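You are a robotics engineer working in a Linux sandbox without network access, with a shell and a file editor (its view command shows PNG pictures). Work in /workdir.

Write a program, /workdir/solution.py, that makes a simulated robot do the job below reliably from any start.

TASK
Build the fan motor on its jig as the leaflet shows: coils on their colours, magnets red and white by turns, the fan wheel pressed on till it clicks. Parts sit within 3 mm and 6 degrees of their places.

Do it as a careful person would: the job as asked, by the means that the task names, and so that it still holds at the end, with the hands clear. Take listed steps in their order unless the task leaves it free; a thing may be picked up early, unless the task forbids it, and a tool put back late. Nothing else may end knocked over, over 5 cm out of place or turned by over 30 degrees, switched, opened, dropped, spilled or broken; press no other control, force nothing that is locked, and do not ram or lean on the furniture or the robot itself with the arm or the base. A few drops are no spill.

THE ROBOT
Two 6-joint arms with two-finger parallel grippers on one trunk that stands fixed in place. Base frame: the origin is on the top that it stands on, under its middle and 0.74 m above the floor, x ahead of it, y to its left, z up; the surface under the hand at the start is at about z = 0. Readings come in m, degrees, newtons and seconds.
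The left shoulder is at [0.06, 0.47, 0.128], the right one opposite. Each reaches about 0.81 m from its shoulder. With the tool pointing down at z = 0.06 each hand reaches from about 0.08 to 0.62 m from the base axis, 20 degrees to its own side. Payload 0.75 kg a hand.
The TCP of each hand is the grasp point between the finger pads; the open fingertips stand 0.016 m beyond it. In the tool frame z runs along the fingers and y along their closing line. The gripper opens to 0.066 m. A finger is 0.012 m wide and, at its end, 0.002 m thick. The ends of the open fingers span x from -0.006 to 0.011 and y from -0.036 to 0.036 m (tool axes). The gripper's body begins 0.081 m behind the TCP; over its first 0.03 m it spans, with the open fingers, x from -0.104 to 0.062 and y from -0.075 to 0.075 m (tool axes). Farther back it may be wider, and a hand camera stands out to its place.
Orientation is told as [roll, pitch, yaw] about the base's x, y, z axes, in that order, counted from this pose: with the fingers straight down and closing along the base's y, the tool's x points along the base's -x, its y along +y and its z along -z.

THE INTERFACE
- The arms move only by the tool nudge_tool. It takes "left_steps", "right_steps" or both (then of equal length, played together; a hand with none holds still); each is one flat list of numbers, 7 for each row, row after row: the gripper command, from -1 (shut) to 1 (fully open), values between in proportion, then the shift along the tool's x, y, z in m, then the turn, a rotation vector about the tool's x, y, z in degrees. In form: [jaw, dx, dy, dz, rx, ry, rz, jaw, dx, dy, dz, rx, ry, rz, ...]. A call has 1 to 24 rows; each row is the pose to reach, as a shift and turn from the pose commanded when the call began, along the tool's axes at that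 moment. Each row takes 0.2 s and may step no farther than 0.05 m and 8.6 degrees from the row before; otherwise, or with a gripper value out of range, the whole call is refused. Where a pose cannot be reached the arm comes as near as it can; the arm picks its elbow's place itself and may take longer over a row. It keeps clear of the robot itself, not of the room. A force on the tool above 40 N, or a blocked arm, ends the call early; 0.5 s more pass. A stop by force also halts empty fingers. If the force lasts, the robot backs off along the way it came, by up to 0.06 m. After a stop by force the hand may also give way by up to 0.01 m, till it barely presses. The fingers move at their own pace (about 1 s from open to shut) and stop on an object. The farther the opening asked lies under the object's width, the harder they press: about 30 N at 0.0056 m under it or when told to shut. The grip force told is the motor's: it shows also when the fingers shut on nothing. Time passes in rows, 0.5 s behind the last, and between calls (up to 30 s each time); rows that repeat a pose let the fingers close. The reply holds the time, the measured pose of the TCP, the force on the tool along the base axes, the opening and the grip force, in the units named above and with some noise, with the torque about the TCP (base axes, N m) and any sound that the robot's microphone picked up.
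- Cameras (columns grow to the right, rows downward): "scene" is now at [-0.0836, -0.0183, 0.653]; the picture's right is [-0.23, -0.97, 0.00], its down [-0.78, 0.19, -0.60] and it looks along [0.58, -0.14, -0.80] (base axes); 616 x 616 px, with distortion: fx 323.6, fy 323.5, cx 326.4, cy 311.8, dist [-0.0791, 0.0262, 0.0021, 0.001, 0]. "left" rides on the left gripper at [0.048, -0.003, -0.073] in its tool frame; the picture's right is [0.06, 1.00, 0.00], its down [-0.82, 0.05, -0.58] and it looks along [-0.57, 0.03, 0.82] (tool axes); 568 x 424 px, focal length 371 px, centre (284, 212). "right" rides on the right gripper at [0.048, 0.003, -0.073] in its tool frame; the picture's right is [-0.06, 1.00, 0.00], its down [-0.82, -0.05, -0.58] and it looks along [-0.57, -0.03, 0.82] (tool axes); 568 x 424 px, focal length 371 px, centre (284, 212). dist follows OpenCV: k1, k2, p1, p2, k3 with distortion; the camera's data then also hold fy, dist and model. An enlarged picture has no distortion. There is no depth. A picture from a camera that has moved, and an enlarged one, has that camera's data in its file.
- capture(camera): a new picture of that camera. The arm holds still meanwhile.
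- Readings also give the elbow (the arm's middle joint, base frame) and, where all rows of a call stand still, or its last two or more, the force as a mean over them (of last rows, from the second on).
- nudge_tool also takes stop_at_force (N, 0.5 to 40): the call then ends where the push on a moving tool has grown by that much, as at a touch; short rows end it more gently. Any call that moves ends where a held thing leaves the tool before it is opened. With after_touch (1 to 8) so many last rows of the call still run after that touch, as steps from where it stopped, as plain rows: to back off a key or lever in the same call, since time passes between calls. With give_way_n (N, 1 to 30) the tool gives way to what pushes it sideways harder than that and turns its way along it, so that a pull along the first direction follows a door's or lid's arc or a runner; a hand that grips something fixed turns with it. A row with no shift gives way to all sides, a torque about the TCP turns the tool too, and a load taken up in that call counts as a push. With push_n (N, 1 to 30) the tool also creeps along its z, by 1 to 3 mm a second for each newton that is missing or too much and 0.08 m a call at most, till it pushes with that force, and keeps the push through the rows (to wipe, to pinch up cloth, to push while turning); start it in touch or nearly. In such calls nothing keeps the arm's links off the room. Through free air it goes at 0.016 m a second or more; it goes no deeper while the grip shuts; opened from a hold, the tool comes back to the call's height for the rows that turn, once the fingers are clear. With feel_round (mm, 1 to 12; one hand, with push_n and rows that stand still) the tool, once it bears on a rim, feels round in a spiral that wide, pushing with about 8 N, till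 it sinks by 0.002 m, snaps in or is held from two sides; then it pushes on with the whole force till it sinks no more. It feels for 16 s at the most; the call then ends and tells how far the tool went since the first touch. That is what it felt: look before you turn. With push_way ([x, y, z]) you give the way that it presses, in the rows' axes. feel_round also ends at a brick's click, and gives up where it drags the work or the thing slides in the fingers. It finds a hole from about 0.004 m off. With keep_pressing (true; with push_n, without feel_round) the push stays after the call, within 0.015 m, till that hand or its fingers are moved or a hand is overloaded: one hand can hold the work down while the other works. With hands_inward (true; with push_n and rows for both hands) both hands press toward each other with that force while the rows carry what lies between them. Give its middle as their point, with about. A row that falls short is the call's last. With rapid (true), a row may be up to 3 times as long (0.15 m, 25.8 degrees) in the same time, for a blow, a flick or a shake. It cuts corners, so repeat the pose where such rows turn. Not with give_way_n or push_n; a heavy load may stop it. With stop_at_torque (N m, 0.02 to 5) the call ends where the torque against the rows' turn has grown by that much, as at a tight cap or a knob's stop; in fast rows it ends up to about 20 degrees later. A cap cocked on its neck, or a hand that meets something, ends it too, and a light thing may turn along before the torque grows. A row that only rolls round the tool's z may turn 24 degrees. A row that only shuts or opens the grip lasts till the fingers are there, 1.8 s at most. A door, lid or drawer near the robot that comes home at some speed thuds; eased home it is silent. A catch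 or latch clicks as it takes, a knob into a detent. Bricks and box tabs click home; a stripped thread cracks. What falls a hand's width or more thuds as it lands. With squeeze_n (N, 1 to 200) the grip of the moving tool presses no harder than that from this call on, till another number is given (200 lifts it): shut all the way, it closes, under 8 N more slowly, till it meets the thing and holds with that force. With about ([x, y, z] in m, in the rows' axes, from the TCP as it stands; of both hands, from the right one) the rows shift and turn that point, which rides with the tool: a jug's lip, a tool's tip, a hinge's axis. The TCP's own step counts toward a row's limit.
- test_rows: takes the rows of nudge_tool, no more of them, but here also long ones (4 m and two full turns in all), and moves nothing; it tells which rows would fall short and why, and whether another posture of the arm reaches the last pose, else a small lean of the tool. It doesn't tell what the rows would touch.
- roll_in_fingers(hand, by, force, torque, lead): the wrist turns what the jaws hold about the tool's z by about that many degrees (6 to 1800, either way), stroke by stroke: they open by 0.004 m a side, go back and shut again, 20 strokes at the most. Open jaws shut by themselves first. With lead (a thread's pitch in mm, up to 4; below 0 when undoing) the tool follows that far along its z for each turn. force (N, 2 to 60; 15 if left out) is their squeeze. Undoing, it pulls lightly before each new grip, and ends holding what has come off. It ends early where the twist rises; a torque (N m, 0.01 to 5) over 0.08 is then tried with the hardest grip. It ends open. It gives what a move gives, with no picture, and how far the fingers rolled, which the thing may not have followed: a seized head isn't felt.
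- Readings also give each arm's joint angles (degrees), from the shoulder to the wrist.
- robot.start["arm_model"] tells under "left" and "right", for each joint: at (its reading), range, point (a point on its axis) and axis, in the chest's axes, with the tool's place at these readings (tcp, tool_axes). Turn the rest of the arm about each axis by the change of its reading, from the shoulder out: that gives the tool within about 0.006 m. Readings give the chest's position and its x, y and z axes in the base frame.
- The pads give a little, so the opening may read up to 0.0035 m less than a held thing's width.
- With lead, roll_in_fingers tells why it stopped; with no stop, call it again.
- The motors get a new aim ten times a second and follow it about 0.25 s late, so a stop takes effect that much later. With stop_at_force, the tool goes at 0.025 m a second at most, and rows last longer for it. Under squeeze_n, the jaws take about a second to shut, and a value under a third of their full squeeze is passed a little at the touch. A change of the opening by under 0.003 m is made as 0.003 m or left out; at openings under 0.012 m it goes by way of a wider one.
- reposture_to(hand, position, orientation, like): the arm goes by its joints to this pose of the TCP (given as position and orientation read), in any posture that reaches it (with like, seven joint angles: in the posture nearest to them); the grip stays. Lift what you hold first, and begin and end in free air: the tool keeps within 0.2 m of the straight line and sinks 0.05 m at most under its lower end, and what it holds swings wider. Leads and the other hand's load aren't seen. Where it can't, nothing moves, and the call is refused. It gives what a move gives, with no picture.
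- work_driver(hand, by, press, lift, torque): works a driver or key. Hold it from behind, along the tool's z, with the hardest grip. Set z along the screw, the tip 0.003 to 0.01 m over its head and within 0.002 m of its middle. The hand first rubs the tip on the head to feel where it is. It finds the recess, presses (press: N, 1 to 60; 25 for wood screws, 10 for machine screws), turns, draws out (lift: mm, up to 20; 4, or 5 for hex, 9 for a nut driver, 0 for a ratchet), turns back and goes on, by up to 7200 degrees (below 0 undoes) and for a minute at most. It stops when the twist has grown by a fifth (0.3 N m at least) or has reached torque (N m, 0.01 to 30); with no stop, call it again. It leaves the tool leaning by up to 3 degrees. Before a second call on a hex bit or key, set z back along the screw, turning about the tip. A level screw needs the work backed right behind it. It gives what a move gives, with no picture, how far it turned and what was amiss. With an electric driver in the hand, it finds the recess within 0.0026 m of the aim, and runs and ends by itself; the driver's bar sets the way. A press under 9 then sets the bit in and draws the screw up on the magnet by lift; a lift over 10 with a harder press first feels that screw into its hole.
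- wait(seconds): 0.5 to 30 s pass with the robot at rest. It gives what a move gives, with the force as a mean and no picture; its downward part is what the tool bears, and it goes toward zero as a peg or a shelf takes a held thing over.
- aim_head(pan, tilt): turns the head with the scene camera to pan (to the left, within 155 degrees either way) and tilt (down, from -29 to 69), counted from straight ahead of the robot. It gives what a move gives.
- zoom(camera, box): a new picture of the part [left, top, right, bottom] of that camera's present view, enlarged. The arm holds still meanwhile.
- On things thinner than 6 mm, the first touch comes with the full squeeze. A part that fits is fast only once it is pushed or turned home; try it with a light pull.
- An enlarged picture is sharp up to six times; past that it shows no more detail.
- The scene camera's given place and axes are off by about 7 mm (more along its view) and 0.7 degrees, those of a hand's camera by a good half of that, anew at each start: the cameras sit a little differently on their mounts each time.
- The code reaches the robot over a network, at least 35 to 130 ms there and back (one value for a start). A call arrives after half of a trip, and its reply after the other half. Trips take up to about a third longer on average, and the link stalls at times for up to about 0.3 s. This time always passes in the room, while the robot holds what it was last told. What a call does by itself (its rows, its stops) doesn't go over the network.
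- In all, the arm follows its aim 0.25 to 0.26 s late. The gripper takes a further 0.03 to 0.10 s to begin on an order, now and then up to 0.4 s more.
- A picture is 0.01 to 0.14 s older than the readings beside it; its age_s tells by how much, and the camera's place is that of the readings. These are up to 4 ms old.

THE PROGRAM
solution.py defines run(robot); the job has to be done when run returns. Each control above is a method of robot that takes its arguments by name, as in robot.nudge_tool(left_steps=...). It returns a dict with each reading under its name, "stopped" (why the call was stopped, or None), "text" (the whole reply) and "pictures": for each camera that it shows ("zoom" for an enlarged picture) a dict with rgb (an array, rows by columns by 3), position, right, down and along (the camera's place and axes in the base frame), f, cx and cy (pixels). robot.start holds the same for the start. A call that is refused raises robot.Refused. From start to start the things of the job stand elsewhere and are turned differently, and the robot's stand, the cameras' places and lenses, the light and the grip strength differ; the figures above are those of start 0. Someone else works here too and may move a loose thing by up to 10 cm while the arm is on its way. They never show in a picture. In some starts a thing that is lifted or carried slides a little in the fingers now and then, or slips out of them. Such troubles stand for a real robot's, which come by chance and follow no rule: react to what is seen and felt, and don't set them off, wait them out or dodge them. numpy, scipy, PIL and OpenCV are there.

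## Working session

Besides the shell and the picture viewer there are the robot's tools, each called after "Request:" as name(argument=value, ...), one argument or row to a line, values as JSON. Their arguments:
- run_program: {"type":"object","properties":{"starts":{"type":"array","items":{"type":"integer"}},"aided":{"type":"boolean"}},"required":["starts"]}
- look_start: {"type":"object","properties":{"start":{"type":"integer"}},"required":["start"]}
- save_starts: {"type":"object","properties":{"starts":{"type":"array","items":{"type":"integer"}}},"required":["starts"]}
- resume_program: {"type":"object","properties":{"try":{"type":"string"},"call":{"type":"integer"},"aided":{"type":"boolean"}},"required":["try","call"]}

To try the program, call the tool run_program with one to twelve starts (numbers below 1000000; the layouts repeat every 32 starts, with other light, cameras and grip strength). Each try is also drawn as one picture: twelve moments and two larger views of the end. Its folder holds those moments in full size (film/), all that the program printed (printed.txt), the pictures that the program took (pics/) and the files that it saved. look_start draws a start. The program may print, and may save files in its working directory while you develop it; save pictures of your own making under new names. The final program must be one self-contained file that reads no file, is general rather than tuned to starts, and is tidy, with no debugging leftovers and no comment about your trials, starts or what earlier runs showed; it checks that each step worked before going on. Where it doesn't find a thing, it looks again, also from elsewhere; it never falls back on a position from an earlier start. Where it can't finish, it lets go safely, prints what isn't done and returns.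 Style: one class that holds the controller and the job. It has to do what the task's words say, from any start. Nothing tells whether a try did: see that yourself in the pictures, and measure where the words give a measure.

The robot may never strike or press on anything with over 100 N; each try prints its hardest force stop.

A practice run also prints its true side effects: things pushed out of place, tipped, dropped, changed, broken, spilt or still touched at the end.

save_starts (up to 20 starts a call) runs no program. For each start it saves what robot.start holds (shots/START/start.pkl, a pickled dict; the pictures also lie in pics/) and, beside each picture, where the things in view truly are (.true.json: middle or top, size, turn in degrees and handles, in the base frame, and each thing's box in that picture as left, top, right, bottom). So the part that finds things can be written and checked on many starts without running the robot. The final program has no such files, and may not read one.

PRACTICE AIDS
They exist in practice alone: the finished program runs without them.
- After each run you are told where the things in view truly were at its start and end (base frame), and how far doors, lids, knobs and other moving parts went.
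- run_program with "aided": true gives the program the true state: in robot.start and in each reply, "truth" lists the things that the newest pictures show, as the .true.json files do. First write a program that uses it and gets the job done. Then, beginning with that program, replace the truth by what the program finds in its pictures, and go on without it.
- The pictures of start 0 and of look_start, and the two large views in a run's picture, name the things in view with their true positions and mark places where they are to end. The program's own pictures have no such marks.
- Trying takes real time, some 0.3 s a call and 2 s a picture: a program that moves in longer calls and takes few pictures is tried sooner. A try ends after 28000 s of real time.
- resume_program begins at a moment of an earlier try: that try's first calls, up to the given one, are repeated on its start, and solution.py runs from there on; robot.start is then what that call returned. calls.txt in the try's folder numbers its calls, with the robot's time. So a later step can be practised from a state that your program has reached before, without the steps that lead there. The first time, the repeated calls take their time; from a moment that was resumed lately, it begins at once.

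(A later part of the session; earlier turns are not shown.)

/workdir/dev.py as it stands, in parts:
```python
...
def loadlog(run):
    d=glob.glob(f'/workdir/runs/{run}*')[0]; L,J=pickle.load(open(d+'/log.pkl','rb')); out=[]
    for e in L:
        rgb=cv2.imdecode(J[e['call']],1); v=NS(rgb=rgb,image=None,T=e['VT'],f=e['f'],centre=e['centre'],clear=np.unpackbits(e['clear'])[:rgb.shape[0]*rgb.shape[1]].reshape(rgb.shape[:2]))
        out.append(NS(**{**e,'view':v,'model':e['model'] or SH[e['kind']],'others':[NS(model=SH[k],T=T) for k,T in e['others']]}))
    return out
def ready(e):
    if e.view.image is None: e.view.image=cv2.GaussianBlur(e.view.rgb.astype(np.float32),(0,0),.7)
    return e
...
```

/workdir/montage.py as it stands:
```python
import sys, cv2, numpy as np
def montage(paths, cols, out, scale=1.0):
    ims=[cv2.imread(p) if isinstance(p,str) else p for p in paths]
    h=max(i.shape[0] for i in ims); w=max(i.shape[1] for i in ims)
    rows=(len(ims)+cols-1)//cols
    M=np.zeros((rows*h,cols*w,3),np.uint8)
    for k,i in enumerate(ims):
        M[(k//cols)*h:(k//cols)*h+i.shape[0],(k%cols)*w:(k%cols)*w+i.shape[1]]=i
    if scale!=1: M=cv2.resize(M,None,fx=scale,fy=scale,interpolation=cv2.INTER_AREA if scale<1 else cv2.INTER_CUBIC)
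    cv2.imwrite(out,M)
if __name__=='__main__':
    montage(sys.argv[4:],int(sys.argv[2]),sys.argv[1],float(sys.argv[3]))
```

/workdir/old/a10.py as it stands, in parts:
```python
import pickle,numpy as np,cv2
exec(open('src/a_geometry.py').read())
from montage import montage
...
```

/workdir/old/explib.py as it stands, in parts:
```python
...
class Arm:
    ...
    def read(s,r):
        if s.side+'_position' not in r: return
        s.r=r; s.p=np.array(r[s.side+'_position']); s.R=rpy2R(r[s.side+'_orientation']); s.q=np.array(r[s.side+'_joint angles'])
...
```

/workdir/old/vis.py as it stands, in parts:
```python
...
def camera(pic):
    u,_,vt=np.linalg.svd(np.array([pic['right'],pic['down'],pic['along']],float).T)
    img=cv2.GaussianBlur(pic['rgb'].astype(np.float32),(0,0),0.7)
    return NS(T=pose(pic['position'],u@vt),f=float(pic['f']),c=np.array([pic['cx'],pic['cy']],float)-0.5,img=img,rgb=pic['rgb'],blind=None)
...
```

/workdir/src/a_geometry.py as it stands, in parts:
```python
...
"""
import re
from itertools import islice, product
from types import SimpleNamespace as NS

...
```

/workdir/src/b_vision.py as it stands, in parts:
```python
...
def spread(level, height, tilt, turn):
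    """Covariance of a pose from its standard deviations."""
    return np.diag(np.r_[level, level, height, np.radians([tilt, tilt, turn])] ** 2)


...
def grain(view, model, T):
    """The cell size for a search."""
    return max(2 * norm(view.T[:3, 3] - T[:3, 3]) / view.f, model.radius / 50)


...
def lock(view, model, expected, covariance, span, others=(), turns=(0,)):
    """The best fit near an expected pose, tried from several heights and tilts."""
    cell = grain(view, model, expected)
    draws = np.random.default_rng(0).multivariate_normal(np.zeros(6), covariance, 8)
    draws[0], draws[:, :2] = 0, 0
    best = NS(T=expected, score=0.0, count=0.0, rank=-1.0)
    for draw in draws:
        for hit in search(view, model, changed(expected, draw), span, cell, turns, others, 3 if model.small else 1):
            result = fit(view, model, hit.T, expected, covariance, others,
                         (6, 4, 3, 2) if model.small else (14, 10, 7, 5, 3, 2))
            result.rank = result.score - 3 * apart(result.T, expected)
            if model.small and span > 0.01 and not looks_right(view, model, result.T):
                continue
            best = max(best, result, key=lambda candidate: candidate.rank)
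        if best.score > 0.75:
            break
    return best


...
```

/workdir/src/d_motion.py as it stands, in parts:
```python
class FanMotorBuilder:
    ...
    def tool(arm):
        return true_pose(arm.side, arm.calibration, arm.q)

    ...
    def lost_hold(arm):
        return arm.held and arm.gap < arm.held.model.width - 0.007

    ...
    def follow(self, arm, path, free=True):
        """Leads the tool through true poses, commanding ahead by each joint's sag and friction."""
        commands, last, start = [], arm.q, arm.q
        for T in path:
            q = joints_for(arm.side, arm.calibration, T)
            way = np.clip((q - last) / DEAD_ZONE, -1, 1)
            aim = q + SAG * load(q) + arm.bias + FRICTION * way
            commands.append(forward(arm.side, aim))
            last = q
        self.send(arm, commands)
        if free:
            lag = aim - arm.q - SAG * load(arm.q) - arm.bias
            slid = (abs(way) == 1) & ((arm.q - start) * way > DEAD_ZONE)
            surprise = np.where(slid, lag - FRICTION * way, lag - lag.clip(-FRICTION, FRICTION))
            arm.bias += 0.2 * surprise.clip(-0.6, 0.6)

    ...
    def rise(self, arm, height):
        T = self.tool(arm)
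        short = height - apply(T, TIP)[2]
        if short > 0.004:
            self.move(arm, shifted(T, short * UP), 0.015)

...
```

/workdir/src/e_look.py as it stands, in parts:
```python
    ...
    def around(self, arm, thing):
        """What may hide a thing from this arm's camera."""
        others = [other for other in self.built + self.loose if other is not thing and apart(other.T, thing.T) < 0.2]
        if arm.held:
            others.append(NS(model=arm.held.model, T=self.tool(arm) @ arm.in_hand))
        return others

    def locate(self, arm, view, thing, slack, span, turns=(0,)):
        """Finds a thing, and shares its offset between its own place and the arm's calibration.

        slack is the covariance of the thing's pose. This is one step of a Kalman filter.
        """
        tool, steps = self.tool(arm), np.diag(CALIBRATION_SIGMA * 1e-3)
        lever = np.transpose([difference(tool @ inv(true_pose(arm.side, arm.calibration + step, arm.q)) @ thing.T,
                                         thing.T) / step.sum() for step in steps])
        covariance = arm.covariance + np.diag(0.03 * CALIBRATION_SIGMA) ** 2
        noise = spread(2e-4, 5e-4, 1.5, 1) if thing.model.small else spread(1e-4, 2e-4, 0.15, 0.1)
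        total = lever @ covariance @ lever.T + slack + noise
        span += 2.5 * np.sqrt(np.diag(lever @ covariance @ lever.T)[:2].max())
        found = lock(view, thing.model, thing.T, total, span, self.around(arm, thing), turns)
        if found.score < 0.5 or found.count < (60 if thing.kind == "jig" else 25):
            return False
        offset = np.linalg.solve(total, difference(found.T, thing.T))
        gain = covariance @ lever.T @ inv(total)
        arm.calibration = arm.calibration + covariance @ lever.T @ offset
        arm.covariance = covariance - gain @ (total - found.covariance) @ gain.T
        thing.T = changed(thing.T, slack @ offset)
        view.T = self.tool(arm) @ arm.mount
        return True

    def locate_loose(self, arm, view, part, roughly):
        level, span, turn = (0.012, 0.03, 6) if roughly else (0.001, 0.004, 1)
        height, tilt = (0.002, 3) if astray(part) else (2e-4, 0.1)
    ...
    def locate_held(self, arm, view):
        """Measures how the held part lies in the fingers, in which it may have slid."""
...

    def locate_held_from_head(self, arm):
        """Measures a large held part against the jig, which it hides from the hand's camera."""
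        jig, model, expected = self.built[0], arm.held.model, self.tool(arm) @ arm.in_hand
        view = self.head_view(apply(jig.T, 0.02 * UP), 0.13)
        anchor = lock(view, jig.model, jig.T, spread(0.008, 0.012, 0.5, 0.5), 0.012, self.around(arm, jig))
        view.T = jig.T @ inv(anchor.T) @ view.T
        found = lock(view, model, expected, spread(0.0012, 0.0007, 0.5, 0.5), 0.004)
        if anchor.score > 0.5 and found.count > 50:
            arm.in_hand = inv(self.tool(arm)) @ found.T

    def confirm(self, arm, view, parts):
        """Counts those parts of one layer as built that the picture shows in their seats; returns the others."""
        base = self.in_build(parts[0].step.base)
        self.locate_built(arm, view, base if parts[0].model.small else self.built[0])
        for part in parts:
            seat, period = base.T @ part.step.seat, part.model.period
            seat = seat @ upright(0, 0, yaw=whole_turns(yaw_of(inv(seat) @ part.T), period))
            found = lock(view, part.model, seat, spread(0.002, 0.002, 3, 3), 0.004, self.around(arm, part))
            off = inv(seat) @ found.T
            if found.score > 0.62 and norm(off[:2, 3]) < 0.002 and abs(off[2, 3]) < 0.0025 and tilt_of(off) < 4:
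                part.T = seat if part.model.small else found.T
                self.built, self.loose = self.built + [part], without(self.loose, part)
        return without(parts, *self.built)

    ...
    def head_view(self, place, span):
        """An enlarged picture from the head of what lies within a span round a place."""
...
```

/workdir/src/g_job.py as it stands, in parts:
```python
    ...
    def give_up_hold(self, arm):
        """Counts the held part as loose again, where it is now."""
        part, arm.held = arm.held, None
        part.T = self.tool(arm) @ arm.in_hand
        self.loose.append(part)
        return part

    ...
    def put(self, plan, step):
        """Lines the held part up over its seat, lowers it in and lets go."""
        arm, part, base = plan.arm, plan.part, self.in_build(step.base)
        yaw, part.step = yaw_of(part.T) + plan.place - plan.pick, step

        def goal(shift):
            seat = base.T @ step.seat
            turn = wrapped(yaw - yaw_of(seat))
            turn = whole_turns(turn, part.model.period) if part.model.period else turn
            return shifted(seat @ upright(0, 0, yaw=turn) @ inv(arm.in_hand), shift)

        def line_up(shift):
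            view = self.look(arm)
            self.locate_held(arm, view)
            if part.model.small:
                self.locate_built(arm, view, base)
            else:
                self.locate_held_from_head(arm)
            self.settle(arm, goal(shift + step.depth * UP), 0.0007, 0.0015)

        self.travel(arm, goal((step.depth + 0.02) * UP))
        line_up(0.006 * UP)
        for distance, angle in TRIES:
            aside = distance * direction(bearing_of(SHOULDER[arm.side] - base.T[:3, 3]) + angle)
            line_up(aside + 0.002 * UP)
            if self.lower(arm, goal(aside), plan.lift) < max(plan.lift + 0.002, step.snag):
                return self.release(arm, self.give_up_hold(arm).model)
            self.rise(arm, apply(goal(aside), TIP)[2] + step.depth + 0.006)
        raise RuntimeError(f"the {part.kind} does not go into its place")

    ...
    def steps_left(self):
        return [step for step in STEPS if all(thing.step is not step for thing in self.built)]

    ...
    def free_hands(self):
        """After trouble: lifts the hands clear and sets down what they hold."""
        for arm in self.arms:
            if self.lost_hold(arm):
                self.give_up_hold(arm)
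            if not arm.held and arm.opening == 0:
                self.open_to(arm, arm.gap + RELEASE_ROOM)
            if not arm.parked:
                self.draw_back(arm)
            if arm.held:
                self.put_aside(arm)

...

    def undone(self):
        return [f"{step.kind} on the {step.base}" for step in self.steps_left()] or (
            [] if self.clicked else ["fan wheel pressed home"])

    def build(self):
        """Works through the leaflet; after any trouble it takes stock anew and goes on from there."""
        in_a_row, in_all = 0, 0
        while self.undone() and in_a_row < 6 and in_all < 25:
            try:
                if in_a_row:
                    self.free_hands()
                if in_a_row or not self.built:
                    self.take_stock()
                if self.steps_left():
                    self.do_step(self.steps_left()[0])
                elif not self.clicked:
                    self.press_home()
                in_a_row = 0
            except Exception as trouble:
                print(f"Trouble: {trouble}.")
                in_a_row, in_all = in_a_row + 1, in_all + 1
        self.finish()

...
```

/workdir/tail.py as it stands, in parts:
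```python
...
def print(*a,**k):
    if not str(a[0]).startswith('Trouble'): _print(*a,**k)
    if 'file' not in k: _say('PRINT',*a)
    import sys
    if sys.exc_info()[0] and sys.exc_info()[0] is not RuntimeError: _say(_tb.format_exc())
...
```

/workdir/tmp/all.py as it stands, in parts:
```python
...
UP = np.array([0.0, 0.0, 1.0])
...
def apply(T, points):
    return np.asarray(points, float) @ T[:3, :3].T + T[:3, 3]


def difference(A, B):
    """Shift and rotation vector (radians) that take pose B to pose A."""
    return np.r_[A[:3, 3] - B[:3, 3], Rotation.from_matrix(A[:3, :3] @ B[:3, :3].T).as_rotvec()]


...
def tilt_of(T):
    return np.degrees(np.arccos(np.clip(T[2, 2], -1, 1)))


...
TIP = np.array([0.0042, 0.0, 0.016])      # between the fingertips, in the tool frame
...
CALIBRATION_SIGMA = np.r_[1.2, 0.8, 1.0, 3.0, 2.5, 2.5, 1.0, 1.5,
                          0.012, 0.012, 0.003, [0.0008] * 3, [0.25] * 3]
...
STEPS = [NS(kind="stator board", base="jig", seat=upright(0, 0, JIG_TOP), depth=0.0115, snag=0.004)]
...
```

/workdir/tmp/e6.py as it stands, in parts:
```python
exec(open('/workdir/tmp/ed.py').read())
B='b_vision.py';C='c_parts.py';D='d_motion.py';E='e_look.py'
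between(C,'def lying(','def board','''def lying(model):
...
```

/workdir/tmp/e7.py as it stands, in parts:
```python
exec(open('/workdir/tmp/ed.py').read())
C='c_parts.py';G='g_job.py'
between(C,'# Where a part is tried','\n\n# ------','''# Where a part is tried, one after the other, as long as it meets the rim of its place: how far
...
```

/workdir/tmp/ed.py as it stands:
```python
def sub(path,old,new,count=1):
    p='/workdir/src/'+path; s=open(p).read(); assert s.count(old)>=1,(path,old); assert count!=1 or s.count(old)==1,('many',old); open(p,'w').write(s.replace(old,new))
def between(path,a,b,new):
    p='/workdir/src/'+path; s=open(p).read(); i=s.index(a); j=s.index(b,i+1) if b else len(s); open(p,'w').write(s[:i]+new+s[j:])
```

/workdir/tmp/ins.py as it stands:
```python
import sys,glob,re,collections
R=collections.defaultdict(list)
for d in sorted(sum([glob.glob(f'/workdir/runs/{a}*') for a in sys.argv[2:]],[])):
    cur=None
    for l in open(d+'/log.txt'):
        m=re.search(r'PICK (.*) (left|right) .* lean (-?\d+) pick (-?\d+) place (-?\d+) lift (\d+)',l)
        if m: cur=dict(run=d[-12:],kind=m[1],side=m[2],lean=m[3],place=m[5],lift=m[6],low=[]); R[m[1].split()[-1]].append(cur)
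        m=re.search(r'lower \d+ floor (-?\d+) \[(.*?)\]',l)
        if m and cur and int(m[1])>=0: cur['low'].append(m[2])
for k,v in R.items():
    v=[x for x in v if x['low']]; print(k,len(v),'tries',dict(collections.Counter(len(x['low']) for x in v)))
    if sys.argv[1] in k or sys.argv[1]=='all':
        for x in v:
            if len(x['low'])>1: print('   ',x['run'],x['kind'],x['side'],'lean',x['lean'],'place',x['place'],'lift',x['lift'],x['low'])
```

```bash
cd /workdir && python3 tmp/ins.py all 030 | tail -30; sed -n '/#39[0-9]/,/#49[0-9]/p' runs/030_start168/log.txt | cut -c1-170 | head -70
```

```text
board 14 tries {1: 11, 8: 2, 6: 1}
    030_start169 stator board left lean 8 place -60 lift 0 ['1.4 -1.4 15.0', '1.8 -0.5 16.2', '1.3 -0.5 16.5', '1.9 1.3 16.8', '0.1 -1.0 17.3', '0.4 -1.3 16.8', '2.7 -1.4 17.2', '-1.8 -0.2 16.8']
    030_start169 stator board left lean 8 place -73 lift 0 ['0.7 -0.6 15.7', '0.7 -0.8 16.1', '1.0 -0.7 16.7', '1.9 0.8 17.3', '-0.1 -2.1 17.4', '0.1 1.2 18.0']
    030_start169 stator board left lean 8 place -66 lift 0 ['1.4 -0.3 14.0', '1.3 -0.1 14.3', '1.1 0.2 14.5', '2.1 0.7 13.9', '0.1 -1.7 14.8', '0.9 -0.1 14.1', '2.8 -1.2 15.7', '-2.7 2.0 10.0']
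coil 99 tries {1: 98, 2: 1}
    030_start166 red coil left lean 8 place -70 lift 0 ['0.8 -3.2 15.5', '0.5 -0.7 0.2']
bearing 11 tries {8: 1, 1: 10}
    030_start160 bearing left lean 27 place -60 lift 0 ['1.5 -3.5 11.9', '1.5 -2.4 11.3', '0.8 -0.9 8.8', '1.4 -3.2 12.3', '0.0 -1.9 10.2', '1.2 -1.4 11.4', '1.1 -2.1 11.2', '-1.1 -1.3 1.0']
disc 11 tries {1: 10, 10: 1}
    030_start168 rotor disc right lean 0 place 59 lift 0 ['0.7 1.6 11.8', '0.6 1.0 12.2', '0.5 1.0 12.0', '-0.1 0.3 12.2', '0.5 1.5 12.0', '0.7 1.6 11.7', '-0.1 1.2 11.9', '0.2 1.3 11.8', '0.5 0.4 12.1', '-0.0 0.1 0.5']
magnet 66 tries {1: 66}
wheel 11 tries {1: 11}
#391    lock locate_held rotor disc s0.84 n124 [0.1 0.0 -0.7] [0.2 -0.7 -0.2]
#394    lock locate_held rotor disc s0.82 n120 [-0.0 0.1 -0.6] [0.6 -0.2 -0.2]
#395    lock locate_held_from_head jig s0.95 n188 [-1.3 0.4 2.0] [-0.0 0.4 0.1]
#395    lock locate_held_from_head rotor disc s0.58 n134 [-0.1 2.8 -0.1] [-0.5 0.2 -0.3]
#396    settle 1 [-0.3 -0.0 -0.7]
#397    lock locate_held rotor disc s0.81 n119 [0.0 0.1 -0.6] [0.6 -0.1 -0.2]
#398    lock locate_held_from_head jig s0.94 n191 [-1.3 0.4 2.0] [-0.0 0.5 0.1]
#398    lock locate_held_from_head rotor disc s0.58 n135 [-0.1 2.8 -0.2] [-0.5 0.1 -0.2]
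#399    settle 1 [0.0 0.0 0.6]
#402    lower 3 floor 0 [0.7 1.6 11.8] F [-1.2, -0.5, 12.4]
#404    lock locate_held rotor disc s0.81 n119 [0.0 0.1 -0.6] [0.6 -0.1 -0.2]
#405    lock locate_held_from_head jig s0.94 n191 [-1.3 0.4 2.0] [-0.0 0.5 0.1]
#405    lock locate_held_from_head rotor disc s0.58 n136 [0.0 2.6 -0.1] [-0.5 0.1 -0.2]
#407    settle 2 [0.2 0.3 0.2]
#410    lower 3 floor 0 [0.6 1.0 12.2] F [-0.4, 0.1, 12.2]
#412    lock locate_held rotor disc s0.80 n117 [0.0 0.1 -0.6] [0.6 -0.1 -0.2]
#413    lock locate_held_from_head jig s0.95 n192 [-1.3 0.4 2.0] [-0.0 0.5 0.0]
#413    lock locate_held_from_head rotor disc s0.57 n134 [-0.2 2.6 -0.2] [-0.5 0.1 -0.2]
#415    settle 2 [0.1 0.4 1.5]
#418    lower 3 floor 0 [0.5 1.0 12.0] F [-0.4, -0.5, 13.4]
#420    lock locate_held rotor disc s0.80 n118 [0.0 0.1 -0.6] [0.6 -0.1 -0.3]
#421    lock locate_held_from_head jig s0.94 n192 [-1.4 0.4 2.0] [-0.0 0.5 0.1]
#421    lock locate_held_from_head rotor disc s0.57 n134 [0.0 2.9 -0.1] [-0.5 0.1 -0.2]
#423    settle 2 [-0.2 0.6 -0.3]
#426    lower 3 floor 0 [-0.1 0.3 12.2] F [-0.3, -0.3, 13.2]
#428    lock locate_held rotor disc s0.81 n118 [-0.0 0.1 -0.6] [0.6 -0.1 -0.3]
#429    lock locate_held_from_head jig s0.95 n191 [-1.4 0.4 2.0] [-0.0 0.5 0.1]
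#429    lock locate_held_from_head rotor disc s0.58 n136 [0.2 2.8 -0.1] [-0.5 0.1 -0.2]
#433    settle 4 [0.6 0.3 0.6]
#436    lower 3 floor 0 [0.5 1.5 12.0] F [-2.1, -2.6, 9.4]
#438    lock locate_held rotor disc s0.81 n119 [0.0 0.1 -0.6] [0.7 -0.2 -0.3]
#439    lock locate_held_from_head jig s0.94 n191 [-1.4 0.5 2.1] [-0.0 0.5 0.0]
#439    lock locate_held_from_head rotor disc s0.57 n133 [-0.1 2.5 -0.2] [-0.5 0.0 -0.2]
#442    settle 3 [0.5 0.3 -0.6]
#445    lower 3 floor 0 [0.7 1.6 11.7] F [-0.4, -0.2, 10.9]
#447    lock locate_held rotor disc s0.82 n120 [-0.2 -0.1 -0.6] [0.0 0.3 -0.4]
#448    lock locate_held_from_head jig s0.93 n187 [-1.3 0.4 2.0] [-0.0 0.5 0.0]
#448    lock locate_held_from_head rotor disc s0.57 n133 [-0.2 2.7 -0.2] [-0.5 0.2 -0.2]
#453    settle 5 [0.4 0.5 0.1]
#456    lower 3 floor 0 [-0.1 1.2 11.9] F [-0.1, 0.1, 12.1]
#458    lock locate_held rotor disc s0.82 n118 [-0.1 -0.1 -0.6] [0.0 0.3 -0.4]
#459    lock locate_held_from_head jig s0.95 n192 [-1.3 0.4 2.0] [-0.0 0.5 0.1]
#459    lock locate_held_from_head rotor disc s0.56 n130 [0.0 2.6 -0.1] [-0.6 0.1 -0.2]
#462    settle 3 [-0.5 -0.2 -0.7]
#465    lower 3 floor 0 [0.2 1.3 11.8] F [0.3, 0.9, 11.6]
#467    lock locate_held rotor disc s0.80 n116 [-0.1 -0.1 -0.6] [0.1 0.3 -0.4]
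#468    lock locate_held_from_head jig s0.93 n190 [-1.4 0.4 2.0] [-0.0 0.5 0.0]
#468    lock locate_held_from_head rotor disc s0.57 n133 [-0.1 2.9 -0.2] [-0.6 0.1 -0.2]
#471    settle 3 [0.1 -0.1 0.4]
#474    lower 3 floor 0 [0.5 0.4 12.1] F [0.1, -0.6, 11.9]
#476    lock locate_held rotor disc s0.85 n123 [-0.3 -0.3 -0.5] [-0.5 0.7 -0.6]
#477    lock locate_held_from_head jig s0.95 n190 [-1.3 0.4 2.0] [-0.0 0.5 0.1]
#477    lock locate_held_from_head rotor disc s0.57 n132 [-0.2 2.8 -0.2] [-0.5 0.2 -0.3]
#479    settle 2 [0.1 -0.1 -0.7]
#482    lower 3 floor 0 [-0.0 0.1 0.5] F [0.8, 0.3, 0.4]
#483    gap 35.0 -> 35.0 [0.5 0.1 0.2]
#486    lock locate_built jig s0.76 n113 [1.1 -1.3 0.2] [0.0 -0.3 0.0]
#486    lock confirm rotor disc s0.95 n220 [-0.6 0.6 -0.1] [0.1 0.1 0.2]
#486 SEATED rotor disc [336.1 -100.2 34.4] 60 [([0.34, -0.1, 0.048], [0.035, 0.062], -29.0, 0)]
#491    lock locate_loose red magnet s0.97 n67 [-1.3 -0.3 -0.3] [1.1 -1.6 0.0]
```

```bash
cd /workdir && rm -rf old/src_030 && cp -r src old/src_030 && cat > tmp/e1.py <<'E'
exec(open('/workdir/tmp/ed.py').read())
sub('b_vision.py','''    """The best fit near an expected pose, tried from several heights and tilts."""
    cell = grain(view, model, expected)
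    draws = np.random.default_rng(0).multivariate_normal(np.zeros(6), covariance, 8)
''','''    """The best fit near an expected pose, tried from several heights and tilts; from many, if these are in doubt."""
    cell = grain(view, model, expected)
    count, enough = (50, 0.97) if covariance[2, 2] > 0.004 ** 2 and not model.small else (8, 0.75)
    draws = np.random.default_rng(0).multivariate_normal(np.zeros(6), covariance, count)
''')
sub('b_vision.py','if best.score > 0.75:','if best.score > enough:')
E
python3 tmp/e1.py && cat > tmp/j2.py <<'E'
exec(open('/workdir/dev.py').read())
for d in sorted(glob.glob('/workdir/runs/030_*'))[int(sys.argv[1])::2]:
    run=os.path.basename(d); L=loadlog(run)
    for e in L:
        if e.who!='locate_built' or e.score>.78: continue
        t=time.time(); r=lock(ready(e).view,e.model,e.expected,e.cov+spread(.01,.007,1.5,1.4),e.span+.025,e.others,e.turns); d=difference(r.T,e.T)
        print(run,e.call,e.kind,'was %.2f now %.2f'%(e.score,r.score),d[:3]*1e3,d[3:]*57.3,'%.1fs'%(time.time()-t))
E
python3 tmp/j2.py 0 > tmp/o0.txt & python3 tmp/j2.py 1 > tmp/o1.txt; wait; cat tmp/o0.txt tmp/o1.txt
```

```text
030_start160 551 rotor disc was 0.77 now 0.76 [-0.00  0.04 -0.16] [-0.01 -0.00  0.01] 7.2s
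030_start162 420 rotor disc was 0.67 now 0.70 [-0.15  0.02  0.37] [-0.52  0.14 -0.23] 6.8s
030_start162 444 rotor disc was 0.76 now 0.77 [ 0.02  0.01 -0.02] [ 0.04 -0.01  0.00] 6.8s
030_start162 469 rotor disc was 0.77 now 0.79 [-0.00  0.06 -0.03] [ 0.15 -0.05 -0.02] 7.0s
030_start164 337 stator board was 0.78 now 0.80 [-0.03  0.05  0.01] [ 0.11  0.10 -0.03] 2.4s
030_start164 562 rotor disc was 0.78 now 0.77 [-0.02 -0.05  0.09] [ 0.05  0.07  0.01] 7.5s
030_start166 656 rotor disc was 0.75 now 0.74 [-0.00 -0.05  0.10] [-0.01  0.03  0.03] 6.8s
030_start166 663 rotor disc was 0.78 now 0.78 [ 0.01  0.01 -0.05] [-0.01  0.01  0.00] 7.8s
030_start166 674 rotor disc was 0.76 now 0.77 [ 0.02  0.03 -0.08] [ 0.01  0.01  0.02] 7.7s
030_start168 21 jig was 0.68 now 0.94 [ 0.51 -4.27 -1.88] [ 1.61 -1.35  1.58] 1.3s
030_start168 486 jig was 0.76 now 0.79 [ 0.04 -0.61 -0.40] [ 0.84 -0.33  0.40] 2.1s
030_start168 654 rotor disc was 0.75 now 0.75 [ 0.01  0.01  0.10] [ 0.01  0.05 -0.01] 7.3s
030_start168 723 jig was 0.78 now 0.78 [-0.07 -0.01 -0.08] [ 0.03 -0.55 -0.06] 2.5s
030_start161 385 stator board was 0.78 now 0.80 [-0.01  0.03  0.02] [ 0.03  0.04 -0.01] 2.3s
030_start161 514 rotor disc was 0.77 now 0.78 [ 0.01  0.00  0.01] [ 0.01 -0.01 -0.00] 7.1s
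030_start161 560 rotor disc was 0.78 now 0.78 [-0.02 -0.04  0.08] [ 0.06 -0.04 -0.00] 7.1s
030_start163 411 rotor disc was 0.73 now 0.76 [-0.01 -0.02  0.03] [-0.03  0.00  0.02] 7.1s
030_start163 445 rotor disc was 0.77 now 0.78 [-0.05 -0.06  0.09] [ 0.00 -0.02 -0.01] 7.3s
030_start165 442 rotor disc was 0.70 now 0.71 [-0.04 -0.07  0.16] [-0.21  0.15  0.04] 7.2s
030_start165 496 rotor disc was 0.76 now 0.77 [-0.05 -0.08  0.16] [ 0.01 -0.04 -0.01] 6.4s
030_start167 457 rotor disc was 0.77 now 0.75 [-0.02 -0.05  0.04] [-0.12  0.03  0.12] 7.4s
030_start169 19 jig was 0.62 now 0.90 [-7.75 11.84  8.93] [-0.38  0.19 -0.29] 2.2s
030_start169 21 jig was 0.59 now 0.88 [-9.90  9.56  9.16] [-0.47  0.30 -0.37] 2.0s
030_start169 23 jig was 0.52 now 0.86 [-3.95 11.22  8.08] [-0.11 -0.37  0.01] 2.0s
030_start169 41 jig was 0.67 now 0.88 [-6.80 10.78  8.07] [-0.60 -0.05 -0.37] 2.0s
030_start169 206 jig was 0.34 now 0.75 [-8.81 11.87  6.93] [-0.53 -0.03 -0.32] 1.7s
030_start169 208 jig was 0.56 now 0.81 [-4.48 11.59  8.29] [-0.53 -0.22 -0.16] 1.7s
030_start169 235 jig was 0.75 now 0.84 [-6.02 10.82  8.59] [-0.37 -0.12 -0.13] 1.6s
030_start169 360 jig was 0.51 now 0.79 [-7.00 10.84  6.51] [-0.55  0.21 -0.45] 1.8s
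030_start169 363 jig was 0.39 now 0.83 [-7.20 10.20  5.74] [-1.11 -0.47 -0.82] 1.9s
030_start169 366 jig was 0.66 now 0.96 [ 3.27  8.53  7.29] [-0.46 -0.96  0.00] 1.8s
030_start169 383 jig was 0.66 now 0.82 [-5.86  9.05  6.48] [-0.33 -0.03 -0.16] 2.0s
```

```bash
cd /workdir && cat > tmp/j3.py <<'E'
exec(open('/workdir/dev.py').read())
for d in sorted(glob.glob('/workdir/runs/030_*')+glob.glob('/workdir/runs/028_*')):
    run=os.path.basename(d)
    try: L=loadlog(run)
    except Exception as x: print(run,x); continue
    H=[e for e in L if e.who=='locate_held_from_head']; seen=set()
    for a,e in zip(H[::2],H[1::2]):
        if e.kind=='stator board' or e.kind in seen: continue
        seen.add(e.kind)
        b=[o for o in a.others if o.model.kind=='stator board'][0]
        oth=[o for o in a.others if o is not b]
        r=lock(ready(e).view,b.model,b.T,spread(.002,.001,.3,1),.004,oth); d=difference(r.T,b.T); h=difference(e.T,e.expected); j=difference(b.T,a.expected@STEPS[0].seat)
        print(run[-8:],e.kind[:5],'board s%.2f n%d'%(r.score,r.count),d[:3]*1e3,'%.1f'%(d[5]*57.3),'held',h[:3]*1e3,'board-seat',j[:3]*1e3,'%.1f'%(j[5]*57.3))
E
python3 tmp/j3.py
```

```text
start100 rotor board s0.82 n93 [-0.34  0.32 -0.37] -0.0 held [-0.60  0.19 -0.20] board-seat [ 0.17  0.38 -0.16] 0.3
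start100 fan w board s0.86 n80 [-0.35  0.12 -0.43] -0.0 held [ 0.65  0.58 -0.05] board-seat [ 0.17  0.38 -0.16] 0.3
start102 rotor board s0.70 n63 [ 0.34  0.58 -0.10] 0.0 held [ 0.05  0.60 -0.06] board-seat [ 0.34 -0.59 -0.22] -0.0
start102 fan w board s0.71 n51 [ 0.31  0.55 -0.07] 0.0 held [ 0.05  0.59 -0.06] board-seat [ 0.34 -0.59 -0.22] -0.0
_start96 rotor board s0.81 n93 [-0.30 -0.21 -0.33] 0.1 held [ 0.71  0.48  0.21] board-seat [-0.08 -0.00 -0.33] -0.1
_start96 fan w board s0.86 n80 [-0.29 -0.16 -0.27] 0.1 held [-0.24  0.54 -0.12] board-seat [-0.08 -0.00 -0.33] -0.1
_start99 rotor board s0.71 n58 [-0.26 -0.32 -0.18] 0.1 held [-0.01 -0.17 -0.07] board-seat [ 0.41 -0.17 -0.13] 0.1
start160 rotor board s0.76 n87 [ 0.09 -0.41 -0.23] -0.0 held [ 0.37  0.10  0.11] board-seat [ 0.43  0.64 -0.25] -0.1
start160 fan w board s0.78 n72 [ 0.04 -0.37 -0.20] 0.0 held [ 0.03  0.55 -0.09] board-seat [ 0.43  0.64 -0.25] -0.1
start161 rotor board s0.72 n62 [ 0.58  1.13  0.10] 0.0 held [ 1.23  1.73  0.34] board-seat [-0.46 -0.14 -0.34] 0.5
start161 fan w board s0.70 n52 [ 0.44  0.70  0.06] -0.1 held [ 0.33  0.21 -0.01] board-seat [-0.46 -0.14 -0.34] 0.5
start162 rotor board s0.75 n87 [ 0.21 -0.03 -0.14] 0.1 held [ 0.12  0.19  0.06] board-seat [ 0.16 -0.37 -0.08] -0.1
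start162 fan w board s0.75 n75 [ 0.06 -0.12 -0.14] 0.1 held [ 0.40 -0.48 -0.10] board-seat [ 0.16 -0.37 -0.08] -0.1
start163 rotor board s0.73 n63 [-0.16 -0.31 -0.19] -0.0 held [-0.54 -0.23 -0.13] board-seat [-0.02 -0.29 -0.16] 0.1
start163 fan w board s0.76 n53 [-0.13 -0.29 -0.21] 0.0 held [-0.76  0.75 -0.35] board-seat [-0.02 -0.29 -0.16] 0.1
start164 rotor board s0.71 n79 [ 0.35  0.65 -0.18] -0.1 held [ 0.28  0.61  0.09] board-seat [-0.20 -0.07 -0.43] 0.8
start164 fan w board s0.72 n66 [ 0.25  0.63 -0.09] -0.0 held [ 0.46  0.27  0.07] board-seat [-0.20 -0.07 -0.43] 0.8
start165 rotor board s0.82 n96 [-0.77  0.39 -0.21] 0.0 held [-0.55  0.60 -0.10] board-seat [ 0.08 -0.42 -0.21] -0.1
start165 fan w board s0.82 n79 [-0.73  0.35 -0.22] 0.0 held [-0.69  0.25 -0.27] board-seat [ 0.08 -0.42 -0.21] -0.1
start166 rotor board s0.70 n63 [-0.09  1.18 -0.12] 0.2 held [-0.00  1.36 -0.04] board-seat [ 0.10 -0.42 -0.30] 0.5
start166 fan w board s0.71 n48 [-0.17  0.86 -0.06] 0.1 held [ 0.39  0.85  0.04] board-seat [ 0.10 -0.42 -0.30] 0.5
start167 rotor board s0.78 n91 [ 0.29  0.03 -0.61] -0.1 held [-0.27  0.13 -0.10] board-seat [ 0.42 -0.04 -0.11] -0.1
start167 fan w board s0.73 n68 [ 0.25  0.04 -0.54] -0.0 held [-0.71  0.69 -0.29] board-seat [ 0.42 -0.04 -0.11] -0.1
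start168 rotor board s0.81 n91 [-0.12  2.10  0.32] -0.1 held [-0.11  2.82 -0.07] board-seat [ 0.38 -1.18 -0.51] 0.6
start168 fan w board s0.82 n75 [-0.12  2.10  0.26] -0.1 held [ 0.58  1.59  0.03] board-seat [ 0.38 -1.18 -0.51] 0.6
start170 rotor board s0.70 n63 [-0.07 -0.18 -0.03] 0.0 held [ 0.12  0.22 -0.01] board-seat [ 0.49  0.44 -0.09] 0.2
start170 fan w board s0.69 n50 [-0.13 -0.19  0.07] -0.0 held [-0.42 -0.03 -0.22] board-seat [ 0.49  0.44 -0.09] 0.2
start171 rotor board s0.80 n88 [ 0.33 -0.38 -0.18] 0.1 held [ 0.57 -0.14  0.18] board-seat [-0.19  0.19 -0.29] 0.2
start171 fan w board s0.75 n71 [ 0.75 -0.07 -0.18] -0.1 held [-0.08 -0.17 -0.18] board-seat [-0.19  0.19 -0.29] 0.2
```

```bash
cd /workdir && cat > tmp/e2.py <<'E'
exec(open('/workdir/tmp/ed.py').read())
between('e_look.py','''        covariance = arm.covariance + np.diag(0.03 * CALIBRATION_SIGMA) ** 2
''','''        offset = np.linalg.solve(total''','''        noise = spread(2e-4, 5e-4, 1.5, 1) if thing.model.small else spread(1e-4, 2e-4, 0.15, 0.1)

        def seek(doubt):
            covariance = arm.covariance + np.diag(doubt * CALIBRATION_SIGMA) ** 2
            drift = lever @ covariance @ lever.T
            total, wider = drift + slack + noise, span + 2.5 * np.sqrt(np.diag(drift)[:2].max())
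            return lock(view, thing.model, thing.T, total, wider, self.around(arm, thing), turns), covariance, total

        found, covariance, total = seek(0.03)
        if found.score < 0.75 and any(thing is other for other in self.built):  # the calibration may be wrong
            anew = seek(0.5)
            if anew[0].score > max(found.score + 0.1, 0.7):
                found, covariance, total = anew
        if found.score < 0.5 or found.count < (60 if thing.kind == "jig" else 25):
            return False
''')
between('e_look.py','''    def locate_held_from_head(self, arm):''','''    def confirm(self''','''    def locate_held_from_head(self, arm):
        """Measures a large held part against the jig and the board, which it hides from the hand's camera."""
        view = self.head_view(apply(self.built[0].T, 0.02 * UP), 0.13)
        doubts = (spread(0.008, 0.012, 0.5, 0.5), 0.012), (spread(0.002, 0.001, 0.3, 1), 0.004)
        for anchor, (covariance, span) in zip(self.built, doubts):
            found = lock(view, anchor.model, anchor.T, covariance, span, self.around(arm, anchor))
            if found.score < 0.5:
                return
            view.T = anchor.T @ inv(found.T) @ view.T
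        found = lock(view, arm.held.model, self.tool(arm) @ arm.in_hand, spread(0.0012, 0.0007, 0.5, 0.5), 0.008)
        if found.score > 0.25:
            arm.in_hand = inv(self.tool(arm)) @ found.T

''')
sub('g_job.py','''            self.locate_held(arm, view)
            if part.model.small:
''','''            self.locate_held(arm, view)
            if tilt_of(inv(arm.as_gripped) @ arm.in_hand) > 12:
                raise RuntimeError(f"the {part.kind} has tipped in the fingers")
            if part.model.small:
''')
sub('g_job.py','''        line_up(0.006 * UP)
        for distance''','''        line_up(0.006 * UP)
        bias = arm.bias
        for distance''')
sub('g_job.py','''            self.rise(arm, apply(goal(aside), TIP)[2] + step.depth + 0.006)
''','''            arm.bias = bias     # what was learnt while touching the rim is wrong
            self.rise(arm, apply(goal(aside), TIP)[2] + step.depth + 0.006)
''')
sub('d_motion.py','arm.bias += 0.2 * surprise.clip(-0.6, 0.6)','arm.bias = arm.bias + 0.2 * surprise.clip(-0.6, 0.6)')
sub('g_job.py','''        for arm in self.arms:
            if self.lost_hold(arm):
                self.give_up_hold(arm)
''','''        for arm in self.arms:
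            arm.bias = np.zeros(6)
            if self.lost_hold(arm):
                self.give_up_hold(arm)
''')
E
cat tmp/ed.py; python3 tmp/e2.py && sed -n '/def locate(self/,/def locate_loose/p' src/e_look.py
python3 - <<'E'
import glob,re,numpy as np
for kind in ('coil','magnet','bearing','board','rotor','fan'):
    T=[]
    for f in glob.glob('/workdir/runs/030_*/log.txt')+glob.glob('/workdir/runs/028_*/log.txt')+glob.glob('/workdir/runs/026_*/log.txt'):
        if '169' in f: continue
        for l in open(f):
            m=re.match(r'#(\d+) +lock locate_held (.*) s([\d.]+) n(\d+) \[.*\] \[(.*)\]',l)
            if m and kind in m[2] and float(m[3])>.45: v=[float(x) for x in m[5].split()]; T.append(np.hypot(v[0],v[1]))
    print(kind,len(T),np.round(np.percentile(T,[50,90,99]),1),np.round(sorted(T)[-4:],1))
E
```

```text
def sub(path,old,new,count=1):
    p='/workdir/src/'+path; s=open(p).read(); assert s.count(old)>=1,(path,old); assert count!=1 or s.count(old)==1,('many',old); open(p,'w').write(s.replace(old,new))
def between(path,a,b,new):
    p='/workdir/src/'+path; s=open(p).read(); i=s.index(a); j=s.index(b,i+1) if b else len(s); open(p,'w').write(s[:i]+new+s[j:])
    def locate(self, arm, view, thing, slack, span, turns=(0,)):
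        """Finds a thing, and shares its offset between its own place and the arm's calibration.

        slack is the covariance of the thing's pose. This is one step of a Kalman filter.
        """
        tool, steps = self.tool(arm), np.diag(CALIBRATION_SIGMA * 1e-3)
        lever = np.transpose([difference(tool @ inv(true_pose(arm.side, arm.calibration + step, arm.q)) @ thing.T,
                                         thing.T) / step.sum() for step in steps])
        noise = spread(2e-4, 5e-4, 1.5, 1) if thing.model.small else spread(1e-4, 2e-4, 0.15, 0.1)

        def seek(doubt):
            covariance = arm.covariance + np.diag(doubt * CALIBRATION_SIGMA) ** 2
            drift = lever @ covariance @ lever.T
            total, wider = drift + slack + noise, span + 2.5 * np.sqrt(np.diag(drift)[:2].max())
            return lock(view, thing.model, thing.T, total, wider, self.around(arm, thing), turns), covariance, total

        found, covariance, total = seek(0.03)
        if found.score < 0.75 and any(thing is other for other in self.built):  # the calibration may be wrong
            anew = seek(0.5)
            if anew[0].score > max(found.score + 0.1, 0.7):
                found, covariance, total = anew
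        if found.score < 0.5 or found.count < (60 if thing.kind == "jig" else 25):
            return False
        offset = np.linalg.solve(total, difference(found.T, thing.T))
        gain = covariance @ lever.T @ inv(total)
        arm.calibration = arm.calibration + covariance @ lever.T @ offset
        arm.covariance = covariance - gain @ (total - found.covariance) @ gain.T
        thing.T = changed(thing.T, slack @ offset)
        view.T = self.tool(arm) @ arm.mount
        return True

    def locate_loose(self, arm, view, part, roughly):
coil 641 [0.6 1.1 6.6] [7.6 7.7 7.9 8.3]
magnet 411 [1.7 2.2 2.6] [2.9 2.9 3.3 6. ]
bearing 96 [1.9 4.2 7.1] [7.  7.1 7.1 7.2]
board 83 [ 0.2  0.5 11.9] [ 9.6 10.9 11.7 12.8]
rotor 87 [ 0.2  1.  12.2] [ 8.  10.  12.1 13. ]
fan 68 [0.1 0.4 0.6] [0.5 0.5 0.6 0.6]
```

```bash
cd /workdir && python3 - <<'E'
import glob,re,numpy as np
for f in sorted(glob.glob('/workdir/runs/030_*/log.txt')+glob.glob('/workdir/runs/028_*/log.txt')+glob.glob('/workdir/runs/026_*/log.txt')):
    if '169' in f: continue
    L=open(f).read().split('\n'); last=-99
    for i,l in enumerate(L):
        m=re.match(r'#(\d+) +lock locate_held (.*) s([\d.]+) n(\d+) \[.*\] \[(.*)\]',l)
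        if m and ('board' in m[2] or 'rotor' in m[2]) and 'from_head' not in l:
            v=[float(x) for x in m[5].split()]
            if np.hypot(v[0],v[1])>7 and i>last+25: last=i; print(f); print('\n'.join(x[:130] for x in L[i-5:i+14]))
E
```

```text
/workdir/runs/026_start33/log.txt
#76    settle 3 [0.5 -0.0 -1.0]
#79    lower 3 floor 0 [0.5 -1.7 9.4] F [-0.3, 1.0, 3.5]
#81    lock locate_held stator board s0.95 n157 [-1.7 2.4 0.3] [5.1 3.7 -1.4]
#85    settle 4 [-0.4 0.0 -1.2]
#88    lower 3 floor 0 [0.3 -1.7 9.9] F [-0.6, 0.3, 3.0]
#90    lock locate_held stator board s0.95 n153 [-1.9 2.5 0.3] [5.9 4.6 -1.7]
#93    settle 3 [0.3 0.1 1.0]
#102    lower 9 floor 0 [-0.7 0.1 3.2] F [-1.6, 3.5, 1.6]
#104    lock locate_held stator board s0.94 n153 [-2.0 2.7 0.2] [6.6 5.1 -1.7]
#110    settle 6 [0.6 -0.2 0.9]
#114    lower 4 floor 0 [1.2 -1.7 9.4] F [-2.8, 3.8, 4.8]
#116    lock locate_held stator board s0.93 n145 [-2.3 2.9 0.2] [7.3 6.2 -2.4]
#119    settle 3 [-0.2 0.1 -1.3]
#122    lower 3 floor 0 [-0.1 -0.9 9.2] F [-1.6, 2.0, 3.6]
#124    lock locate_held stator board s0.94 n146 [-2.6 3.2 0.2] [8.4 6.9 -4.4]
#129    settle 5 [0.1 0.1 0.0]
#132    lower 3 floor 0 [0.7 -1.5 10.3] F [-0.3, 2.6, 3.1]
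#134    lock locate_held stator board s0.95 n143 [-2.9 3.3 0.1] [8.9 7.6 -4.9]
#136    settle 2 [-0.7 0.3 1.1]
/workdir/runs/026_start33/log.txt
#593    settle 2 [-0.5 0.2 -1.7]
#596    lower 3 floor 0 [0.9 2.0 11.0] F [1.4, 1.8, 9.2]
#598    lock locate_held rotor disc s0.74 n100 [-1.0 -2.4 0.8] [-4.1 1.8 -1.3]
#599    settle 1 [0.4 0.3 -1.6]
#601    lower 2 floor 0 [0.9 1.7 10.8] F [1.5, 3.1, 9.8]
#603    lock locate_held rotor disc s0.74 n98 [-1.5 -3.5 0.7] [-7.4 3.1 -1.9]
#605    settle 2 [-0.4 0.4 -0.6]
#608    lower 3 floor 0 [1.3 2.0 11.2] F [1.6, 2.0, 10.8]
#610    lock locate_held rotor disc s0.78 n103 [-1.7 -4.2 0.5] [-9.2 3.9 -2.2]
#612    settle 2 [0.6 0.4 0.3]
#615    lower 3 floor 0 [1.2 1.7 11.3] F [-0.1, -0.1, 10.6]
#617    lock locate_held rotor disc s0.80 n104 [-1.9 -5.0 0.5] [-11.3 4.3 -2.8]
#619    settle 2 [-0.5 0.2 -0.2]
#622    lower 3 floor 0 [1.4 2.1 11.9] F [-0.7, -2.5, 5.3]
#624    lock locate_held rotor disc s0.79 n101 [-1.9 -5.3 0.2] [-12.1 4.7 -2.8]
#625    settle 1 [-0.3 0.1 0.6]
#629    lower 4 floor 0 [0.2 0.3 0.1] F [-2.3, -2.4, -0.3]
#630    gap 34.9 -> 34.7 [-0.5 -0.6 0.5]
#633    lock locate_built jig s0.90 n104 [-1.0 -0.7 0.0] [0.0 0.0 -0.1]
/workdir/runs/030_start171/log.txt
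#363    lock locate_loose rotor disc s0.96 n214 [-0.1 0.1 0.3] [0.1 -0.0 -0.0]
#363 PICK rotor disc right [492 -278 0] cost 2.4 lean 27 pick 30 place 55 lift 0 t=506
#365    lock locate_loose rotor disc s0.93 n157 [-0.1 0.6 -0.0] [0.1 -0.0 0.0]
#367    settle 2 [0.8 -0.4 0.7]
#368    gap 0.0 -> 28.9 [0.2 1.1 -1.0]
#370    lock locate_held rotor disc s0.08 n11 [2.7 0.8 4.4] [2.1 7.1 1.0]
#370    lock locate_held rotor disc s0.17 n24 [-3.4 1.4 -7.2] [6.9 9.1 -7.1]
#371   TEXT nudge_tool stopped in row 1 (right hand): the held thing left the tool; the commanded pose is now the measured one ['s
#371 PRINT Trouble: the right arm was stopped: stopped in row 1 (right hand): the held thing left the tool; the commanded pose is 
#371 FREE_HANDS [('left', None, 65.9), ('right', 'rotor disc', 0.0)]
#372    gap 5.0 -> 5.9 [-0.5 -0.1 -0.1]
#379 HUNTED rotor disc [492 -276 32] -> [('[489.7 -272.4 0.8]', '', 32, 0, 0.96, [([0.502, -0.272, 0.014], [0.0, 0.027], 64.0, 0)]
#391 survey missing [] [('jig', '[330 98]', 0), ('fan wheel', '[456 -54]', 32), ('rotor disc', '[482 -274]', 32), ('white magnet',
#393    lock locate_built stator board s0.91 n109 [0.2 -0.7 0.1] [-0.1 -0.0 0.0]
#393    lock confirm red coil s0.96 n76 [-0.4 0.1 0.4] [0.1 -0.5 0.0]
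#393    lock confirm red coil s0.91 n66 [-0.1 -0.1 -0.2] [0.3 0.5 -0.0]
#393    lock confirm red coil s0.85 n68 [0.4 -0.2 0.3] [0.0 -1.4 -0.0]
#393    lock confirm yellow coil s0.94 n71 [-0.6 0.1 0.2] [0.7 0.2 0.0]
#393    lock confirm yellow coil s0.92 n74 [0.1 0.1 -0.2] [1.0 -0.4 -0.0]
```

```bash
cd /workdir && cat > tmp/e3.py <<'E'
exec(open('/workdir/tmp/ed.py').read())
sub('g_job.py','arm.in_hand) > 12:','arm.in_hand) > 14:')
between('g_job.py','    def undone(self):','    def build(self)','''    def undone(self):
        left = Counter(f"{step.kind} on the {step.base}" for step in self.steps_left())
        return [f"{count} x {what}" for what, count in left.items()] + (
            ["fan wheel pressed home"] if left or not self.clicked else [])

''')
sub('a_geometry.py','import re\n','import re\nfrom collections import Counter\n')
E
python3 tmp/e3.py; cat x_drop.py; cat resume.py; cat build.sh
```

```text
# dev only: lets go of the part at a random moment of the carry
_rng=np.random.default_rng(int(_time.time()*1e3)%2**32); _P=0.25; _ARM=[None]; _DROPS=[]
_put=_B.put
def _put2(s,plan,step):
    _ARM[0]=plan.arm if _rng.random()<(_P if plan.part.model.small else 2*_P) else None
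    try: return _put(s,plan,step)
    finally: _ARM[0]=None
_B.put=_put2
_send=_B.send
def _send2(s,arm,commands,**o):
    if _ARM[0] is arm and arm.held and 5<=len(commands)<=23 and apart(commands[-1],s.built[0].T)<.07:
        _ARM[0]=None; k=int(_rng.integers(1,len(commands))); part=arm.held
        cs=commands[:k+1]; rows=np.reshape(s.rows(arm,cs)[arm.side+'_steps'],(-1,7)); rows[-2:,0]=2*(part.model.width+.01)/MAX_GAP-1
        s.take_readings(s.robot.nudge_tool(**{arm.side+'_steps':rows.ravel().tolist()})); arm.command=cs[-1]; arm.parked=False
        _say('DROPPED',part.kind,k,len(commands),_f((s.tool(arm)@arm.in_hand)[:3,3]-s.built[0].T[:3,3],n=0))
        return _send(s,arm,[arm.command])
    return _send(s,arm,commands,**o)
_B.send=_send2
_hunt=_B.hunt
def _hunt2(s,part):
    _hunt(s,part)
    _say('  TRUTH',[(t['centre'],t.get('tilt')) for t in getattr(s.robot,'truth',[]) if part.kind.split()[-1] in t['name'] and part.kind.split()[0] in t['name']])
_B.hunt=_hunt2
_comb=_B.comb
def _comb2(s,kind):
    _say('WOULD COMB',kind); raise SystemExit
_B.comb=_comb2
import sys,glob,pickle,os
# resume.py RUN NBUILT [extra.py]: dev build that goes on from the state with NBUILT things built
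d=glob.glob(f"/workdir/runs/{sys.argv[1]}*")[0]
st=[s for s in pickle.load(open(d+"/states.pkl","rb")) if s[1]==int(sys.argv[2])][0]
open("/workdir/tmp/res.py","w").write("_RESUME=%r\n"%(st,)+(open(sys.argv[3]).read() if len(sys.argv)>3 else ""))
os.system("/workdir/build.sh dev tmp/res.py"); print("try",os.path.basename(d),"call",st[0])
#!/bin/bash
# ./build.sh [dev [extra.py]]
cd /workdir; cat src/[a-y]_*.py > solution.py
if [ "$1" = dev ]; then cat tail.py $2 >> solution.py; fi
python3 -m py_compile solution.py && wc -l solution.py
```

```bash
cd /workdir && python3 - <<'E'
s=open('x_drop.py').read()
s=s[:s.index('_comb=_B.comb')]
open('x_drop.py','w').write(s.replace('_P=0.25','_P=0.2'))
E
./build.sh dev x_drop.py
```

```text
1661 solution.py
```

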